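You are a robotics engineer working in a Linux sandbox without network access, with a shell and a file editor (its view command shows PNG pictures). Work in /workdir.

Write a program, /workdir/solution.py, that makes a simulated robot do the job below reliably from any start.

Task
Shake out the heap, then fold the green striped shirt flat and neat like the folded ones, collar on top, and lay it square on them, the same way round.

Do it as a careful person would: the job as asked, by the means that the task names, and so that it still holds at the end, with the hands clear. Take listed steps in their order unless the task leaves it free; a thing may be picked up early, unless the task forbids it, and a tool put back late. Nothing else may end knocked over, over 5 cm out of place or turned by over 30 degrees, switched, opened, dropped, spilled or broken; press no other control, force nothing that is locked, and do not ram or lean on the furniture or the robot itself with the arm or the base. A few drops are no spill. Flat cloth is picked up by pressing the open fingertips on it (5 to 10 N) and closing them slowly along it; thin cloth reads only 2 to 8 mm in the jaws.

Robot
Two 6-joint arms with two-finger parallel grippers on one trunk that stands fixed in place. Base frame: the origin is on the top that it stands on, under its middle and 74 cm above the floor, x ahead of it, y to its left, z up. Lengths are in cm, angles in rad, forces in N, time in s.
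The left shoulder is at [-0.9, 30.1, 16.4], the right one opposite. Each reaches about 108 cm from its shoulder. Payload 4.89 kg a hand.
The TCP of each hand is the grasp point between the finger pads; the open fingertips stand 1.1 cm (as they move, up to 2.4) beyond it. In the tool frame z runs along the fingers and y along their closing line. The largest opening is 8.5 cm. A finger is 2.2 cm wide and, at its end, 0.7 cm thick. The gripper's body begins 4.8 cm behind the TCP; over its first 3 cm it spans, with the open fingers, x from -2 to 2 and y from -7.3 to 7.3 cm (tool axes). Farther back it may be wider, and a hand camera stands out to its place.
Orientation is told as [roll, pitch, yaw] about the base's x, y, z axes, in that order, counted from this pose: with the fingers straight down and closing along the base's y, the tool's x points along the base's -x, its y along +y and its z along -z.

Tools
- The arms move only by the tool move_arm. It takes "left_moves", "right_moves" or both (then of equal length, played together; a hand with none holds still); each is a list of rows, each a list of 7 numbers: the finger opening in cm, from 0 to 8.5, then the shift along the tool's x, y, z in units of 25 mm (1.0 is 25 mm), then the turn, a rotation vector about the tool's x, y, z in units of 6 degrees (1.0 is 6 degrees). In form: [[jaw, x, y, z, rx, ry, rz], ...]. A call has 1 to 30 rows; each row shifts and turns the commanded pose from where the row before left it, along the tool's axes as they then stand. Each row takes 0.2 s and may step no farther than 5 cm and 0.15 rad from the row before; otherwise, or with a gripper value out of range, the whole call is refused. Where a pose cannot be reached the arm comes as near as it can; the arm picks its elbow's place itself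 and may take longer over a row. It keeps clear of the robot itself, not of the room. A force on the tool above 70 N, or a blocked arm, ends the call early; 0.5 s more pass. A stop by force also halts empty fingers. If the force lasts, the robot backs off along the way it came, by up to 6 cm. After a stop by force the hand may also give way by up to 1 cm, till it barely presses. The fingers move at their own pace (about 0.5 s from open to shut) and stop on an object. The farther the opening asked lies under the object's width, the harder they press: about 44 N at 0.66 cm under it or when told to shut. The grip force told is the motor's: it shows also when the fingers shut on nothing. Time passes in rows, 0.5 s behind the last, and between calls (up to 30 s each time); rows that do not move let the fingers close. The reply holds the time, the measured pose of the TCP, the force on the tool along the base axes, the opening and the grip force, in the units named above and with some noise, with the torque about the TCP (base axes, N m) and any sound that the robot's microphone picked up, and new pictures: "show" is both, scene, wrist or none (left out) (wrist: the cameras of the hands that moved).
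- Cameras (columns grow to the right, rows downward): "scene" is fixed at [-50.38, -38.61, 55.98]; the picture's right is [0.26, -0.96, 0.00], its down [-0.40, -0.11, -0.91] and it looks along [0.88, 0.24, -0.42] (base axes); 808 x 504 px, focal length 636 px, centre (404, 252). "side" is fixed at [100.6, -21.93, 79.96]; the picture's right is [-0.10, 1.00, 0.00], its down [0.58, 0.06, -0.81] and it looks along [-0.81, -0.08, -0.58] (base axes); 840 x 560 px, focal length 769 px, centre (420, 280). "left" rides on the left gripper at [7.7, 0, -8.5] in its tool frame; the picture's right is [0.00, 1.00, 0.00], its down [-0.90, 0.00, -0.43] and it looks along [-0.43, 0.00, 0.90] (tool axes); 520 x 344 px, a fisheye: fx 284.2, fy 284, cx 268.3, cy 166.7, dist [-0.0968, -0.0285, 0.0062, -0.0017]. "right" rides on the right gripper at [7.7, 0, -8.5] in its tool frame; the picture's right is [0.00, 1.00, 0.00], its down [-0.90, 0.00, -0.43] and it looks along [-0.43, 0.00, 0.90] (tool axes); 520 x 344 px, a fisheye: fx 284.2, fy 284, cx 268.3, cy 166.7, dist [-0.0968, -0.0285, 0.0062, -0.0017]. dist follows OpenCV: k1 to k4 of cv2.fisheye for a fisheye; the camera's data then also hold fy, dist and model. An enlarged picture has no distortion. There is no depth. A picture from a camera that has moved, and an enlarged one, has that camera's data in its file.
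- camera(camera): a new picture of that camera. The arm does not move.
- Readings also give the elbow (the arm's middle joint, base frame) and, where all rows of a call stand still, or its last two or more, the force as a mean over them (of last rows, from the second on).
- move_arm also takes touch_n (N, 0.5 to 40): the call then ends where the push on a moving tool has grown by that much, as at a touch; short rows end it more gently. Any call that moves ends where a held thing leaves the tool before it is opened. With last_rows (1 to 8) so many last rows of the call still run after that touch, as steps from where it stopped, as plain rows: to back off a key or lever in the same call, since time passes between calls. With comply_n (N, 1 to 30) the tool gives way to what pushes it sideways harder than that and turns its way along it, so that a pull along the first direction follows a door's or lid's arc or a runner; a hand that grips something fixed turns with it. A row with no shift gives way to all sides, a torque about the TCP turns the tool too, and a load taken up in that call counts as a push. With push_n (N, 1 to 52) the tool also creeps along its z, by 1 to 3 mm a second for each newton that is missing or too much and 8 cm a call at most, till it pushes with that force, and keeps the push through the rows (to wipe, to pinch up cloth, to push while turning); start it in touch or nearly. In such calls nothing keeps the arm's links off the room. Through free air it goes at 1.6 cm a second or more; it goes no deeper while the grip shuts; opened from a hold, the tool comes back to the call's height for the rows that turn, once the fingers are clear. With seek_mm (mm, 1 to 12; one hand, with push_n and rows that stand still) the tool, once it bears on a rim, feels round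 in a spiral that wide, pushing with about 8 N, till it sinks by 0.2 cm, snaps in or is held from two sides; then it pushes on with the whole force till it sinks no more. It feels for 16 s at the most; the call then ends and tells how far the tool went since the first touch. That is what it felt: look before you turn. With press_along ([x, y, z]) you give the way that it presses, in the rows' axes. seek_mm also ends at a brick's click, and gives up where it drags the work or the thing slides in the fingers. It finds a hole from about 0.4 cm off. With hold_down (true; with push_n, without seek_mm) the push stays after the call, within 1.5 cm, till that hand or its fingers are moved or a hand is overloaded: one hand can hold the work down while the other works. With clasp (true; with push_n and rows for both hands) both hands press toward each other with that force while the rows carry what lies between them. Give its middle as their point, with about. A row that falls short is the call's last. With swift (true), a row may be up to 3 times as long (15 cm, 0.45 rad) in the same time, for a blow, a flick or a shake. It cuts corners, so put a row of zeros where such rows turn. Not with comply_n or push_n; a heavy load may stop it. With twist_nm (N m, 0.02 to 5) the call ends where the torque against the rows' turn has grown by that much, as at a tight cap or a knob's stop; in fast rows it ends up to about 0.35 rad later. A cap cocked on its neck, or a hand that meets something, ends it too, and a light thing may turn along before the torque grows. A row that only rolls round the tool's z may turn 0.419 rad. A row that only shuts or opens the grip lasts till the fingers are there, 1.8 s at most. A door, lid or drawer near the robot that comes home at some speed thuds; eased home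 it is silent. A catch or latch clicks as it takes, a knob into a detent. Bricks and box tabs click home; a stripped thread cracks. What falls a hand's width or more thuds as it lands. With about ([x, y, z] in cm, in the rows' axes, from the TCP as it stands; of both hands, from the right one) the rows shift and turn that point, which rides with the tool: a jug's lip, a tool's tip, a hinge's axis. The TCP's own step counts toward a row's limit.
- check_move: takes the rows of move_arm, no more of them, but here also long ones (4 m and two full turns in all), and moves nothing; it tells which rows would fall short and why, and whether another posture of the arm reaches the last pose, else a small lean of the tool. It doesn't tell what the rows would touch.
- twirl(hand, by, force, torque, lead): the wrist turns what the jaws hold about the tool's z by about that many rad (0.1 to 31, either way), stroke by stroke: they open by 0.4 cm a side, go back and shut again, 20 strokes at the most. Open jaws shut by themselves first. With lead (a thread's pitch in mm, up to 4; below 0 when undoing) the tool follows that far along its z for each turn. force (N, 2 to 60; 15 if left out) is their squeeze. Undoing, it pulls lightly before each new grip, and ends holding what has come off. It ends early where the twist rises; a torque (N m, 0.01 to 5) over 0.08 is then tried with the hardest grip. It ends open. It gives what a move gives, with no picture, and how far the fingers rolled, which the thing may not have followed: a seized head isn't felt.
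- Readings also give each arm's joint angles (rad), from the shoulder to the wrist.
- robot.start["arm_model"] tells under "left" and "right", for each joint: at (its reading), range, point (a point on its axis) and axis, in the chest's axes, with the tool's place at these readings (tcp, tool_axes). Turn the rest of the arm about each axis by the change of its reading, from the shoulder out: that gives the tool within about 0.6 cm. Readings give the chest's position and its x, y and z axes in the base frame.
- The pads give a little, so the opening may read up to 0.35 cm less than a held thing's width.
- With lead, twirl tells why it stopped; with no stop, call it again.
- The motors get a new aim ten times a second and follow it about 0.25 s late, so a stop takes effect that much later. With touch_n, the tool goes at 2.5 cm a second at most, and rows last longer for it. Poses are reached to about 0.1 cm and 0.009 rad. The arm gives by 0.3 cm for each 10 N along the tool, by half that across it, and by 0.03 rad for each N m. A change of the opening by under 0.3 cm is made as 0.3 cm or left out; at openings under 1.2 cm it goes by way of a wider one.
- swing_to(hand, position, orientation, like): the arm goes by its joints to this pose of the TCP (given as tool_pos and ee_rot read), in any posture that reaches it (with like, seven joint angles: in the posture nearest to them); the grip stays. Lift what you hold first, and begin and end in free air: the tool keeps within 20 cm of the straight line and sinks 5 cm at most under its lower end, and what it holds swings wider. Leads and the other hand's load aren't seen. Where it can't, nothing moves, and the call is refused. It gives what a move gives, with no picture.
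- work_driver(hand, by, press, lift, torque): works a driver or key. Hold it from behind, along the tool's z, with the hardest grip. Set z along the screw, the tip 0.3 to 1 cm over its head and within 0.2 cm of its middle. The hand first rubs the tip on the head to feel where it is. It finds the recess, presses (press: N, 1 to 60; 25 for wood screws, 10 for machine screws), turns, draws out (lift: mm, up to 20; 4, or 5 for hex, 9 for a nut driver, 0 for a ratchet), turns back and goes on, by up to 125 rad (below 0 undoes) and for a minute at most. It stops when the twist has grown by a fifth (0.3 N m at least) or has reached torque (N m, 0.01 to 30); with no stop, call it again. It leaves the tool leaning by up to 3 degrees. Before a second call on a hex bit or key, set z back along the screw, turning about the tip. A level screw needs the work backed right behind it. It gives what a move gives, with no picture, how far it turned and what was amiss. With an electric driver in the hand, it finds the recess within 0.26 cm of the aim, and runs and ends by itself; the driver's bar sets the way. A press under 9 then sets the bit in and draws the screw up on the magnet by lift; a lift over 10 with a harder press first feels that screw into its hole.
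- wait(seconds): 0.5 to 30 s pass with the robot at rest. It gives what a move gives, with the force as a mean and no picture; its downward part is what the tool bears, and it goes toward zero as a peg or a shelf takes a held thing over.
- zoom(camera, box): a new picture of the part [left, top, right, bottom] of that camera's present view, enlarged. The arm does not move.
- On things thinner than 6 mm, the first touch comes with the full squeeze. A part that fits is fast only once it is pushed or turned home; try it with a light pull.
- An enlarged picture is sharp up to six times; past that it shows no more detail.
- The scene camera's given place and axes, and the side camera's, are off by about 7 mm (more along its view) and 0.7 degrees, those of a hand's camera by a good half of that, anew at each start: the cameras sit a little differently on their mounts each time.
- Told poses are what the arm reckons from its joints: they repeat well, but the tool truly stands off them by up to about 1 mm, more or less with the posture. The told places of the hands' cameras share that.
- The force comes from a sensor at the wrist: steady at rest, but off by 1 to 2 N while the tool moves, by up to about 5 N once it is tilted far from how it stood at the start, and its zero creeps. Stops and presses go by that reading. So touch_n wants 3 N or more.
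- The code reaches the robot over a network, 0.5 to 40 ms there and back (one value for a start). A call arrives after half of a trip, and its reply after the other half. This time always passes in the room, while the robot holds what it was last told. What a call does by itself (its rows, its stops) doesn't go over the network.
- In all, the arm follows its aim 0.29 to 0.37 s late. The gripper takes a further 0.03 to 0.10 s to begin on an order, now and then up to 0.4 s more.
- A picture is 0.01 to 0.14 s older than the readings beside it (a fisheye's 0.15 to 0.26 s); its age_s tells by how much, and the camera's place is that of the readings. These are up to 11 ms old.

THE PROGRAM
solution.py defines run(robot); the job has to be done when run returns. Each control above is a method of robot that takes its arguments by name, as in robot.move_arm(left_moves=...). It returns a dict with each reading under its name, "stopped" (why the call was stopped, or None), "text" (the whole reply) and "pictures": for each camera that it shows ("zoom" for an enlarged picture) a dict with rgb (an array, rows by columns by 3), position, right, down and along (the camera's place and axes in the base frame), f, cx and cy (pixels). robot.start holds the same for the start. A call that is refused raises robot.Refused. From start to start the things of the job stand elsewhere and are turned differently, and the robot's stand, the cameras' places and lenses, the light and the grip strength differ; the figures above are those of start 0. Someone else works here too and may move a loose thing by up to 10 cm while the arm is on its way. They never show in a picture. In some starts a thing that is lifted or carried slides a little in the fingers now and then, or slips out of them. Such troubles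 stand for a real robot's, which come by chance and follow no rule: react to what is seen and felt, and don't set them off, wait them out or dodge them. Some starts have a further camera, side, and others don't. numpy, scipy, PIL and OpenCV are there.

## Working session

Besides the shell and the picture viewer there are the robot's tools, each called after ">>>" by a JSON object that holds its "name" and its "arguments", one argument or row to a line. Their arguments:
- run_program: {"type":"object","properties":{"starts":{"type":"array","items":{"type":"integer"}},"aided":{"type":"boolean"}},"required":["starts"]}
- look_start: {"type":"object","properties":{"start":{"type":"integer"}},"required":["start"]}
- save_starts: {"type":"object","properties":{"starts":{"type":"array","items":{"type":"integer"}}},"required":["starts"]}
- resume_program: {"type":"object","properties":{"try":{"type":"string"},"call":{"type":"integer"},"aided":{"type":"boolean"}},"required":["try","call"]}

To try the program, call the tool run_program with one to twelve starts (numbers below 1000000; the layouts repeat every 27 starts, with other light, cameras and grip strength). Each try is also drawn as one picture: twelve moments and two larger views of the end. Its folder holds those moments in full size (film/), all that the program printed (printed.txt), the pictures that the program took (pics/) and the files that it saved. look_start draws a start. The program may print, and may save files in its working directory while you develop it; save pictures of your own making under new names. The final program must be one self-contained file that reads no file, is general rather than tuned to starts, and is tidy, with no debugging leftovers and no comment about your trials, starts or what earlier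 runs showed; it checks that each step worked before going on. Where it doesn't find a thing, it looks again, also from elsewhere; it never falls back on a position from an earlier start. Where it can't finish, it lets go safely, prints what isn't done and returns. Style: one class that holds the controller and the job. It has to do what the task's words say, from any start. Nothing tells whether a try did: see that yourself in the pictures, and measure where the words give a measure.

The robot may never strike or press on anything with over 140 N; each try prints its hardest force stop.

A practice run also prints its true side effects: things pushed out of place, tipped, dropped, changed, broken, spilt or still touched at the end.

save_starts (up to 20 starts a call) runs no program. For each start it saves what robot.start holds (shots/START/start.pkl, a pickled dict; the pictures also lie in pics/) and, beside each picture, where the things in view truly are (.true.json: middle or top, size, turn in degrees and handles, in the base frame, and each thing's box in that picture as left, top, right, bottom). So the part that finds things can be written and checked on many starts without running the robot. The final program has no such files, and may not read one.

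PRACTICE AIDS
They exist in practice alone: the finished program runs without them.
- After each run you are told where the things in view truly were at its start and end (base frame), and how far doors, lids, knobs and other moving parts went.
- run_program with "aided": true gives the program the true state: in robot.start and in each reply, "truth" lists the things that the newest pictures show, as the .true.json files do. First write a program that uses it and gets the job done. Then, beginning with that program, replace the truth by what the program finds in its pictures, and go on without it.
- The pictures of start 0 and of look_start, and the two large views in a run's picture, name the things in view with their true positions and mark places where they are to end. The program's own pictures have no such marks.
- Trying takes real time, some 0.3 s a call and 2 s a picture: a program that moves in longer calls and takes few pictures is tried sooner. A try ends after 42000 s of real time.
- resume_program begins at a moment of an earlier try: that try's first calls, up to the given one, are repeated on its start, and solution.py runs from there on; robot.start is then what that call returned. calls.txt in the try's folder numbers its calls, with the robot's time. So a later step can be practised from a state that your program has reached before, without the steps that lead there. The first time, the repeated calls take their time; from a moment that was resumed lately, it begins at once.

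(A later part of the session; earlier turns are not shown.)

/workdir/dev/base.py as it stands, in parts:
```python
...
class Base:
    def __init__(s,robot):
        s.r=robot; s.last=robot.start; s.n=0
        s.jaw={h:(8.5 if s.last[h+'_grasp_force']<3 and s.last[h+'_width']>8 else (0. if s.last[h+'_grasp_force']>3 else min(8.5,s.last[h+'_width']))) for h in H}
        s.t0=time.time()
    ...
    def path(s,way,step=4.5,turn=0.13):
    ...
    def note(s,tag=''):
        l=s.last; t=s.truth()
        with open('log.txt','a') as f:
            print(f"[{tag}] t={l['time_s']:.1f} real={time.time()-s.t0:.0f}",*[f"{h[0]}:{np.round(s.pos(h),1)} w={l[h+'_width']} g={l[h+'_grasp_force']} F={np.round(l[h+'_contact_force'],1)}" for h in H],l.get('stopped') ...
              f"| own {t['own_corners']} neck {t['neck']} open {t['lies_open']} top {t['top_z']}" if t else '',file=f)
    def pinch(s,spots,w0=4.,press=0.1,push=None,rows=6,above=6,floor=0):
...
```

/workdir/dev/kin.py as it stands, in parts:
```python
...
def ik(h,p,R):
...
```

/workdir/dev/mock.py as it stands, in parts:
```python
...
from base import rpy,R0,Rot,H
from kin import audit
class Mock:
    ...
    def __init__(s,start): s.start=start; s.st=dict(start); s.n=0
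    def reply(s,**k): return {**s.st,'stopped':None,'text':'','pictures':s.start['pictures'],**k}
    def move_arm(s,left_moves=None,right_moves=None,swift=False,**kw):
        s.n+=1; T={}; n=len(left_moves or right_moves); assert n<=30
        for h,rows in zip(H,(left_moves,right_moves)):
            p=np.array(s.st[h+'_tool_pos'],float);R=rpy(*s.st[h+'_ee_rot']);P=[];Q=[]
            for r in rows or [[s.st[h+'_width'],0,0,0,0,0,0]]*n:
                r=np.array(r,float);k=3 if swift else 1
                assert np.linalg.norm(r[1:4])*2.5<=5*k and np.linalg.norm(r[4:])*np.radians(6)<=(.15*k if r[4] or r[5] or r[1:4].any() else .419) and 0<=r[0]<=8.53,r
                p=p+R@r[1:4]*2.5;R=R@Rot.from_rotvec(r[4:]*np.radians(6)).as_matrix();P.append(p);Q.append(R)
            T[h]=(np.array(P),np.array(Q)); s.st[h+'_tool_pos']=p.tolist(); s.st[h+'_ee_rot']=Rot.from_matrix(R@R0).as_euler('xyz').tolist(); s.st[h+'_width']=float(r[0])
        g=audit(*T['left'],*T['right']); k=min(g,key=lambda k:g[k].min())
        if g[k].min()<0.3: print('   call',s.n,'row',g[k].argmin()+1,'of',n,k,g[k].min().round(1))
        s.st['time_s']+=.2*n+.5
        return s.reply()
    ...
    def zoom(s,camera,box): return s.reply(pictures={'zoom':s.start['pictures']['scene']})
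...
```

View /workdir/dev/m1.jpg

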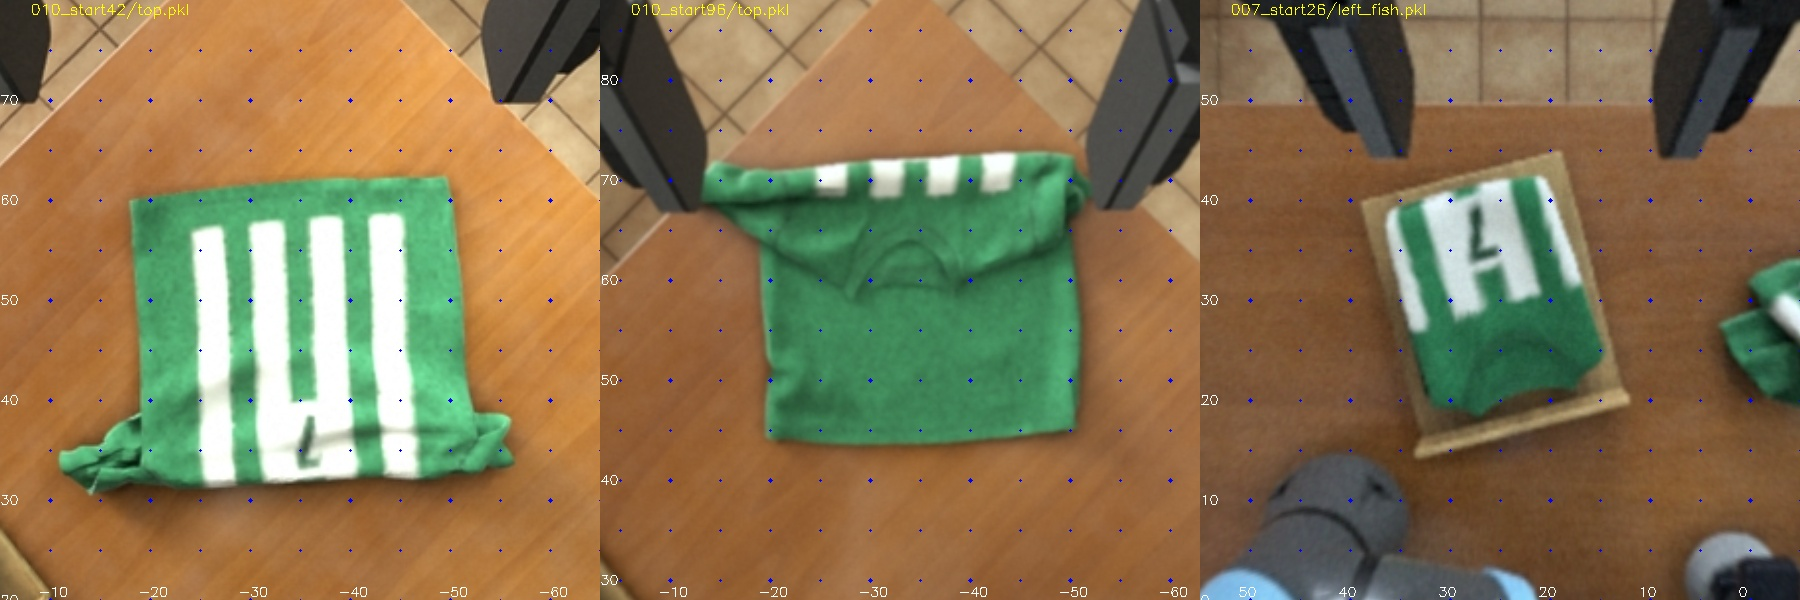

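```bash
cd /workdir; stat -c '%y %n' runs/006_start2/state.pkl runs/006_start23/state.pkl runs/007_start24/state.pkl; cat > dev/motion.py <<'E'
import itertools
import numpy as np
from scipy.spatial.transform import Rotation

HANDS = ("left", "right")
UP = np.array([0.0, 0.0, 1.0])
TOOL_DOWN = np.diag([-1.0, 1.0, -1.0])
MIRROR = {"left": np.array([1.0, -1.0, 1.0]), "right": np.ones(3)}
BASE = np.array([6.0, -42.0, 16.39])
UPPER_ARM, FOREARM, WRIST_SIDE, WRIST_LINK, TOOL_LENGTH, ARM_SIDE = 42.5, 39.2, 12.7, 10.0, 24.2, 13.4
JOINT_LOW = np.array([-2.9, -1.6, 0.25, -1.08, 0.3, -2.97])
JOINT_HIGH = np.array([2.9, 1.9, 2.8, 4.7, 2.84, 2.97])
LINKS = ("base", "shoulder", "upper", "elbow", "fore", "wrist1", "wrist2", "wrist3", "camera", "knuckles", "fingers")
RADII = np.array([9.5, 9.0, 8.0, 8.0, 5.0, 4.7, 4.7, 4.5, 2.7, 2.3, 1.9])
POST = np.array([[[0, 0, 0], [0, 0, 4]], [[-9, 0, 10], [8, 0, 10]], [[0, 0, 10], [-16, 0, 80]]], float)
POST_RADII = np.array([5.0, 3.0, 3.0])


def vec(*a):
    return np.array(a, float)


def dot(a, b):
    return (a * b).sum(-1)


def unit(a):
    return a / (np.linalg.norm(a, axis=-1, keepdims=True) + 1e-9)


def heading(angle):
    return np.stack([np.cos(angle), np.sin(angle)], -1)


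def bearing(d):
    return np.arctan2(d[..., 1], d[..., 0])


def wrap(angle):
    return (angle + np.pi) % (2 * np.pi) - np.pi


def at(xy, z):
    xy = np.asarray(xy, float)[..., :2]
    return np.concatenate([xy, np.broadcast_to(np.asarray(z, float)[..., None], xy.shape[:-1] + (1,))], -1)


def turned(v, axis, angle):
    c, s = np.cos(angle)[..., None], np.sin(angle)[..., None]
    return v * c + np.cross(axis, v) * s + axis * dot(axis, v)[..., None] * (1 - c)


def tip_reach(jaw):
    """How far the fingertips stand beyond the TCP at this opening."""
    return 2.4 - 5.7 * (1 - np.sqrt(1 - ((np.asarray(jaw) / 2 - 0.52) / 5.7) ** 2))


def tool_axes(azimuth, lean=0.0, roll=0.0, flip=1.0):
    """Fingers down and closing along the azimuth; lean tilts about the closing line, roll moves the wrist along it."""
    azimuth, lean, roll, flip = np.broadcast_arrays(*(np.asarray(a, float) for a in (azimuth, lean, roll, flip)))
    y = at(heading(azimuth), 0.0)
    ridge = np.cross(UP, y)
    z = turned(turned(-UP + 0 * y, y, lean), ridge, roll)
    y = turned(y, ridge, roll) * flip[..., None]
    return np.stack([np.cross(y, z), y, z], -1)


def inverse(hand, p, R):
    """Joint angles (elbow up) for TCP poses, and how far each pose is inside the arm's range."""
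    m = MIRROR[hand]
    p, tx, tz = np.broadcast_arrays(p * m, R[..., 0] * m, R[..., 2] * m)
    w3 = p - TOOL_LENGTH * tz - BASE
    r = np.hypot(w3[..., 0], w3[..., 1])
    q1 = wrap(bearing(w3) - np.arcsin(np.clip(ARM_SIDE / r, -1, 1)))
    f = at(heading(q1), 0.0)
    side = np.cross(UP, f)
    pitch = np.arctan2(-dot(tz, f), -tz[..., 2])
    e = np.cos(pitch)[..., None] * f - np.sin(pitch)[..., None] * UP
    w1 = w3 - WRIST_LINK * e
    a, b = dot(w1, f), w1[..., 2]
    c3 = (a * a + b * b - UPPER_ARM ** 2 - FOREARM ** 2) / (2 * UPPER_ARM * FOREARM)
    q3 = np.arccos(np.clip(c3, -1, 1))
    q2 = np.arctan2(a, b) - np.arctan2(FOREARM * np.sin(q3), UPPER_ARM + FOREARM * np.cos(q3))
    q5 = np.arccos(np.clip(dot(tz, side), -1, 1))
    q6 = np.arctan2(dot(tx, np.cross(e, tz)), -dot(tx, e))
    q = np.stack([q1, q2, q3, q2 + q3 - pitch, q5, q6], -1)
    room = np.minimum(30 * np.minimum(q - JOINT_LOW, JOINT_HIGH - q).min(-1), r - ARM_SIDE - 2.5)
    return q, room


def forward(hand, q):
    """TCP position, tool axes and the end points of the capsules around the links."""
    q1, q2, q3, q4, q5, q6 = (q[..., i:i + 1] for i in range(6))
    f = at(heading(q[..., 0]), 0.0)
    side = np.cross(UP, f)
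    b = BASE + 0 * f
    elbow = b + UPPER_ARM * (np.sin(q2) * f + np.cos(q2) * UP)
    w1 = elbow + FOREARM * (np.sin(q2 + q3) * f + np.cos(q2 + q3) * UP) + (ARM_SIDE - WRIST_SIDE) * side
    pitch = q2 + q3 - q4
    e = np.cos(pitch) * f - np.sin(pitch) * UP
    w2 = w1 + WRIST_SIDE * side
    w3 = w2 + WRIST_LINK * e
    tz = -(np.sin(pitch) * f + np.cos(pitch) * UP) * np.sin(q5) + side * np.cos(q5)
    tx = -e * np.cos(q6) + np.cross(e, tz) * np.sin(q6)
    ty = np.cross(tz, tx)
    p = w3 + TOOL_LENGTH * tz
    ends = [(b - 14 * UP, b + UP), (b, b + 14.5 * side), (b + 13.8 * side, elbow + 13.8 * side),
            (elbow + 14.5 * side, elbow + side), (elbow + 0.7 * side, w1), (w1 - 1.5 * side, w2),
            (w2 - 1.5 * e, w3), (w3 - 1.5 * tz, p - 11 * tz), (p - 9 * tz + 7 * tx, p - 10 * tz - 5 * tx),
            (p - 5.5 * tz - 3.5 * ty, p - 5.5 * tz + 3.5 * ty), (p - 5 * tz, p + tz)]
    m = MIRROR[hand]
    tx, tz = tx * m, tz * m
    return p * m, np.stack([tx, np.cross(tz, tx), tz], -1), np.stack([np.stack(c, -2) for c in ends], -3) * m


def capsule_gap(a, ra, b, rb):
    """Smallest gap between two sets of capsules (..., n, 2, 3)."""
    a, b = a[..., :, None, :, :].astype(np.float32), b[..., None, :, :, :].astype(np.float32)
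    mul = lambda x, y: np.einsum("...i,...i->...", x, y)
    u, v, w = a[..., 1, :] - a[..., 0, :], b[..., 1, :] - b[..., 0, :], a[..., 0, :] - b[..., 0, :]
    uu, uv, vv, uw, vw = mul(u, u), mul(u, v), mul(v, v), mul(u, w), mul(v, w)
    s = np.clip((uv * vw - vv * uw) / (uu * vv - uv * uv + 1e-2), 0, 1)
    t = np.clip((uv * s + vw) / vv, 0, 1)
    s = np.clip((uv * t - uw) / uu, 0, 1)
    d = w + s[..., None] * u - t[..., None] * v
    return (np.sqrt(mul(d, d)) - ra[:, None] - rb).min((-1, -2))


def self_gap(links):
    """Gap of one arm to its own shoulder and to the post."""
    return np.minimum(capsule_gap(links[..., 6:, :, :], RADII[6:], links[..., :3, :, :], RADII[:3]),
                      capsule_gap(links[..., 3:, :, :], RADII[3:], POST, POST_RADII))


def mutual_gap(a, b):
    return capsule_gap(a, RADII, b, RADII)
E
cat > dev/ctl.py <<'E'
import pickle, time, os
from motion import *
LEANS=np.radians([0,-12,12,-24,24,-36,36])
class Stuck(Exception): pass
class Track:
    """Fingertip path of one hand."""
    def __init__(s,points,azimuth,roll=0.,leans=LEANS,end_leans=None,swivels=(0.,),free=None):
        s.points=np.asarray(points,float); n=len(s.points)
        s.azimuth=np.broadcast_to(azimuth,n).astype(float); s.roll=np.broadcast_to(roll,n).astype(float)
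        s.leans=leans; s.end_leans=end_leans; s.swivels=swivels; s.free=free
class Ctl:
    def __init__(s,robot):
        s.robot=robot; s.state=dict(robot.start); s.t0=time.time()
        s.jaw={h:(0. if s.state[h+'_grasp_force']>5 else min(8.5,s.state[h+'_width'])) for h in HANDS}
        s.pile=None; s.nshot=0
    def pose(s,h): return np.array(s.state[h+'_tool_pos'],float),Rotation.from_euler('xyz',s.state[h+'_ee_rot']).as_matrix()@TOOL_DOWN
    def joints(s,h): return np.delete(np.array(s.state[h+'_joint angles'],float),2)
    def truth(s):
        for t in s.state.get('truth') or []:
            if t['name'].startswith('green'): return t
    def note(s,tag=''):
        l=s.state; t=s.truth()
        with open('log.txt','a') as f:
            print(f"[{tag}] t={l['time_s']:.1f} r={time.time()-s.t0:.0f}",*[f"{h[0]}:{np.round(s.pose(h)[0],1)} w={l[h+'_width']} g={l[h+'_grasp_force']:.0f} F={np.round(l[h+'_contact_force']).astype(int)}" for h in HANDS if l[h+'_tool_pos'][2]<15 or l[h+'_grasp_force']>3],(l.get('stopped') or '')[:90],
              f"| own {t['own_corners']} neck {t['neck']} open {t['lies_open']} top {t['top_z']}" if t else '',file=f)
    def send(s,rows,**kw):
        r=s.robot.move_arm(**{h+'_moves':v for h,v in rows.items()},**kw); s.state.update(r)
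        for h,v in rows.items(): s.jaw[h]=v[-1][0]
        return r
    def follow(s,way,step=4.6,turn=0.138,**kw):
        """way: hand -> (positions, axes, jaws or None); the waypoints of both hands are played together."""
        hs=list(way); n=len(way[hs[0]][0]); step=np.broadcast_to(step,n); path={h:[] for h in hs}
        cur={h:(*s.pose(h),s.jaw[h]) for h in hs}
        for i in range(n):
            nx={h:(way[h][0][i],way[h][1][i],s.jaw[h] if way[h][2] is None else np.broadcast_to(way[h][2],n)[i]) for h in hs}
            rv={h:Rotation.from_matrix(cur[h][1].T@nx[h][1]).as_rotvec() for h in hs}
            k=int(np.ceil(max(max(np.linalg.norm(nx[h][0]-cur[h][0])/step[i],np.linalg.norm(rv[h])/turn,.01) for h in hs)))
            for h in hs:
                path[h]+=[(cur[h][0]+f*(nx[h][0]-cur[h][0]),cur[h][1]@Rotation.from_rotvec(f*rv[h]).as_matrix(),cur[h][2]+f*(nx[h][2]-cur[h][2])) for f in np.arange(1,k+1)/k]
            cur=nx
        total=len(path[hs[0]])
        for a in range(0,total,30):
            rows={}
            for h in hs:
                p,R=s.pose(h); rows[h]=[]
                for q,Q,j in path[h][a:a+30]:
                    d=R.T@(q-p); d*=min(1,(14.9 if kw.get('swift') else 4.98)/(np.linalg.norm(d)+1e-9)); w=Rotation.from_matrix(R.T@Q).as_rotvec(); w*=min(1,(.449 if kw.get('swift') else .1495)/(np.linalg.norm(w)+1e-9))
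                    rows[h].append([float(np.clip(j,0,8.5)),*(d/2.5).tolist(),*(w/np.radians(6)).tolist()]); p,R=p+R@d,R@Rotation.from_rotvec(w).as_matrix()
            r=s.send(rows,**kw)
            miss=max(np.linalg.norm(s.pose(h)[0]-path[h][min(total,a+30)-1][0]) for h in hs)
            if r['stopped'] or miss>2.5:
                s.note(f'SHORT {miss:.1f}'); return False
        return True
    # ---- planning
    def room(s,h,q):
        p,R,links=forward(h,q)
        low=links[...,3:10,:,2].min(-1)-np.array([6,4,4,4,4,2.5,1.5])
        g=np.minimum(self_gap(links),low.min(-1)+1)
        return g,links
    def options(s,h,t,keep=14):
        ends=t.end_leans
        o=np.array([(a,b,f,w) for a in t.leans for b in ([a] if ends is None else ends) for f in (1,-1) for w in t.swivels])
        mix=np.linspace(0,1,len(t.points)) if t.free is None else np.asarray(t.free,float)
        R=tool_axes(t.azimuth+o[:,3:4],o[:,:1]*(1-mix)+o[:,1:2]*mix,t.roll,o[:,2:3])
        p=t.points-2.4*R[...,2]
        q,g=inverse(h,p,R); g=g.min(1); g[(np.abs(np.diff(q,axis=1)).max((1,2),initial=0)>2.2)]=-9
        i=np.flatnonzero(g>0)
        if not len(i): return None
        g2,links=s.room(h,q[i]); g=np.minimum(g[i],g2.min(1))
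        cost=1.5*o[i,0]**2+.8*o[i,1]**2+np.abs(o[i,3])+.3*np.clip(3-g,0,3)**2/3+.03*np.abs(q[i,0,5]-s.joints(h)[5])+99*(g<0)
        k=np.argsort(cost)[:keep*3]; k=k[cost[k]<90]
        if not len(k): return None
        return dict(p=p[i[k]],R=R[i[k]],q=q[i[k]],links=links[k],cost=cost[k],opt=o[i[k]])
    def parks(s,h):
        q=np.array([[a,b,c,b+c,1.57,s.joints(h)[5]*.5] for a in (-.9,-.5,0,.5,-1.3,-1.7) for b,c in ((0,1.35),(.35,.9))])
        q=np.vstack([s.joints(h),q]); g,links=s.room(h,q); ok=g>0; ok[0]&=forward(h,q[0])[0][2]>12
        return q[ok],links[ok]
    def plan(s,tracks,hands=None):
        best=None
        for hs in hands or (list(itertools.permutations(HANDS,len(tracks)))):
            o=[s.options(h,t) for h,t in zip(hs,tracks)]
            if any(x is None for x in o): continue
            if len(hs)==2:
                c=o[0]['cost'][:,None]+o[1]['cost']; order=np.argsort(c,axis=None)
                for a in range(0,len(order),60):
                    i,j=np.unravel_index(order[a:a+60],c.shape); g=mutual_gap(o[0]['links'][i],o[1]['links'][j]).min(1)
                    cc=c[i,j]+.1*np.clip(3-g,0,3)**2+99*(g<0); k=cc.argmin()
                    if cc[k]<90: break
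                else: continue
                cand=(cc[k],{h:{n:v[x] for n,v in oo.items()} for h,oo,x in zip(hs,o,(i[k],j[k]))},{})
            else:
                other=HANDS[hs[0]=='left']; q,links=s.parks(other)
                g=mutual_gap(o[0]['links'][:12,None],links[None,:,None]).min(2)
                cc=o[0]['cost'][:12,None]+.03*np.clip(6-g,0,6)**2+99*(g<0)+.05*np.abs(q-s.joints(other)).sum(1); i,j=np.unravel_index(cc.argmin(),cc.shape)
                if cc[i,j]>90: continue
                cand=(cc[i,j],{hs[0]:{n:v[i] for n,v in o[0].items()}},{other:q[j]})
            if best is None or cand[0]<best[0]: best=cand
        return best
    def clear(s,Q,floor):
        g=[];L=[]
        for k,h in enumerate(HANDS):
            q=Q[...,6*k:6*k+6]; a,links=s.room(h,q); L.append(links)
            g.append(np.minimum(a,links[...,8:,:,2].min((-1,-2))-floor[k]))
        return np.minimum(np.minimum(*g),mutual_gap(*L))
    def travel(s,goal,jaws={},floor=13):
        a=np.concatenate([s.joints(h) for h in HANDS]); b=np.concatenate([goal.get(h,s.joints(h)) for h in HANDS])
        fl=[min(floor,*(forward(h,x[6*k:6*k+6])[2][8:,:,2].min()-1.5 for x in(a,b))) for k,h in enumerate(HANDS)]
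        need=min(1.,s.clear(a,fl)-.3,s.clear(b,fl)-.3)
        def line(u,v): return u+(v-u)*np.linspace(0,1,int(np.abs((v-u)*np.tile([1,1,1,.6,.6,.3],2)).max()/.06)+2)[:,None]
        ok=lambda u,v:s.clear(line(u,v),fl).min()>=need
        route=[a,b] if ok(a,b) else None
        rng=np.random.default_rng(0); trees=[[(a,None)],[(b,None)]]
        for it in range(0 if route else 400):
            f=np.repeat(rng.random(2),6); x=a+f*(b-a)+rng.normal(0,min(.8,.15+.01*it),12)*np.tile([1,.6,.6,.6,.5,.3],2)+np.tile([0,-.1,-.2,-.3,0,0],2)
            x=np.clip(x,np.tile(JOINT_LOW,2),np.tile(JOINT_HIGH,2))
            if s.clear(x,fl)<need+1 or min(inverse(h,*forward(h,x[6*k:6*k+6])[:2])[1] for k,h in enumerate(HANDS))<0: continue
            hit=[]
            for T in trees:
                for i in sorted({0,int(np.argmin([np.abs(n-x).sum() for n,_ in T]))}):
                    if ok(T[i][0],x): T.append((x,i)); hit.append(1); break
            if len(hit)==2:
                def back(T):
                    i=len(T)-1;o=[]
                    while i is not None: o.append(T[i][0]); i=T[i][1]
                    return o
                route=back(trees[0])[::-1]+back(trees[1])[1:]; break
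        if route is None: raise Stuck('no way for the arms')
        Q=np.vstack([u+(v-u)*np.linspace(0,1,120)[:,None] for u,v in zip(route,route[1:])])
        F={h:forward(h,Q[:,6*k:6*k+6])[:2] for k,h in enumerate(HANDS)}
        d=np.max([np.maximum(np.linalg.norm(np.diff(p,axis=0),axis=1)/4.3,Rotation.from_matrix(R[:-1].transpose(0,2,1)@R[1:]).magnitude()/.128) for p,R in F.values()],0)
        c=np.r_[0,np.cumsum(d)]; n=int(np.ceil(c[-1]))+1; i=np.minimum(np.searchsorted(c,np.linspace(0,c[-1],n+1)[1:]),len(Q)-1)
        return s.follow({h:(p[i],R[i],jaws.get(h,s.jaw[h])) for h,(p,R) in F.items()},step=4.95,turn=.149)
    # ---- cloth
    def shift(s,hs,offsets,jaw=None,**kw):
        return s.follow({h:([s.pose(h)[0]+(o[h] if isinstance(o,dict) else o) for o in offsets],[s.pose(h)[1]]*len(offsets),jaw) for h in hs},**kw)
    def pinch(s,plan,w0=3.,push=6,first=1):
        hs=plan[1]
        if not s.travel({**{h:o['q'][0] for h,o in hs.items()},**plan[2]},{h:w0 for h in hs}): raise Stuck('travel')
        lift=lambda o:1.1*abs(o['R'][first][2,0])*UP+(2.4-tip_reach(w0))*o['R'][first][:,2]
        s.follow({h:([o['p'][first]+lift(o)+2*UP,o['p'][first]+lift(o)+.7*UP],[o['R'][first]]*2,w0) for h,o in hs.items()},step=[4.6,1])
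        s.send({h:[[w0,0,0,0,0,0,0]]*4 for h in hs},push_n=push); s.note('pressed')
        ws=[*np.arange(w0-.8,1.2,-.8),0,0]
        s.send({h:[[float(w),.12*(-1)**k,0,-.01,0,0,0] for k,w in enumerate(ws)] for h in hs}); s.note('shut')
    def carry(s,plan,a,b,**kw):
        return s.follow({h:(o['p'][a:b],o['R'][a:b],None) for h,o in plan[1].items()},**kw)
    def let_go(s,plan,jaw=2.5):
        hs=plan[1]
        s.follow({h:([s.pose(h)[0]+.35*k*UP for k in (1,2,3)]+[o['p'][-1]],[s.pose(h)[1]]*3+[o['R'][-1]],jaw) for h,o in hs.items()},step=3.5)
    def look(s,xy,name,height=52,half=150):
        best=None
        for h in HANDS:
            az=np.radians(np.arange(0,360,30)); R=tool_axes(az,np.radians(25.4)*np.array([-1,1])[:,None]).reshape(-1,3,3)
            R=R[np.abs((R@vec(-.43,0,.9))[:,2])>.98*np.hypot(.43,.9)]
            p=at(xy,height)-R@vec(7.7,0,-8.5); q,g=inverse(h,p,R); g2,links=s.room(h,q); g=np.minimum(g,g2)
            other=HANDS[h=='left']; pq,pl=s.parks(other)
            view=np.array([[at(xy,0),at(xy,height)]]); block=np.clip(26-capsule_gap(pl[:,4:],RADII[4:],view,np.zeros(1)),0,None)
            cc=99*(g<1)[:,None]+99*(mutual_gap(links[:,None],pl[None])<2)+np.abs(q-s.joints(h)).max(1)[:,None]+.3*np.abs(pq-s.joints(other)).max(1)+block+np.clip(24-capsule_gap(links[:,:5],RADII[:5],view*[1,1,.6],np.zeros(1)),0,None)[:,None]
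            i,j=np.unravel_index(cc.argmin(),cc.shape)
            if best is None or cc[i,j]<best[0]: best=(cc[i,j],h,{h:q[i],other:pq[j]})
        s.travel(best[2],{best[1]:8.5})
        r=s.robot.zoom(camera=best[1],box=[268-half,167-half,268+half,167+half]); s.state['truth']=r.get('truth')
        s.nshot+=1; pickle.dump(r['pictures']['zoom'],open(f'{s.nshot:02d}_{name}.pkl','wb')); s.note('look '+name)
        return r['pictures']['zoom']
def startno(): return int(os.getcwd().split('start')[-1].split('_')[0])
E
python3 - <<'E'
s=open('/workdir/dev/mock.py').read()
s=s.replace("from kin import audit","from kin import audit,ik").replace("s.st[h+'_width']=float(r[0])","s.st[h+'_width']=float(r[0]); s.st[h+'_joint angles']=np.insert(ik(h,p,R)[0],2,0).tolist()")
s=s.replace("if g[k].min()<0.3","if g[k].min()<-0.3")
open('/workdir/dev/mock.py','w').write(s)
import sys;sys.path.insert(0,'/workdir/dev')
from motion import *
for h in HANDS:
    q=np.array([.3,.2,1.3,1.1,1.2,-2.]);p,R,_=forward(h,q);print(inverse(h,p,R),np.linalg.det(R))
print(tool_axes(np.pi/2).round(2),tool_axes(0,0,.5)[:,2],tool_axes(0,.5,0)[:,2])
E
```

```text
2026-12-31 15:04:35.480044904 +0000 runs/006_start2/state.pkl
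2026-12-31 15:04:02.127515792 +0000 runs/006_start23/state.pkl
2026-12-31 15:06:32.063366465 +0000 runs/007_start24/state.pkl
(array([ 0.3,  0.2,  1.3,  1.1,  1.2, -2. ]), np.float64(27.000000000000004)) 0.9999999999999994
(array([ 0.3,  0.2,  1.3,  1.1,  1.2, -2. ]), np.float64(27.000000000000004)) 0.9999999999999994
[[-1.  0.  0.]
 [ 0.  1.  0.]
 [ 0.  0. -1.]] [-0.47942554  0.         -0.87758256] [ 0.          0.47942554 -0.87758256]
```

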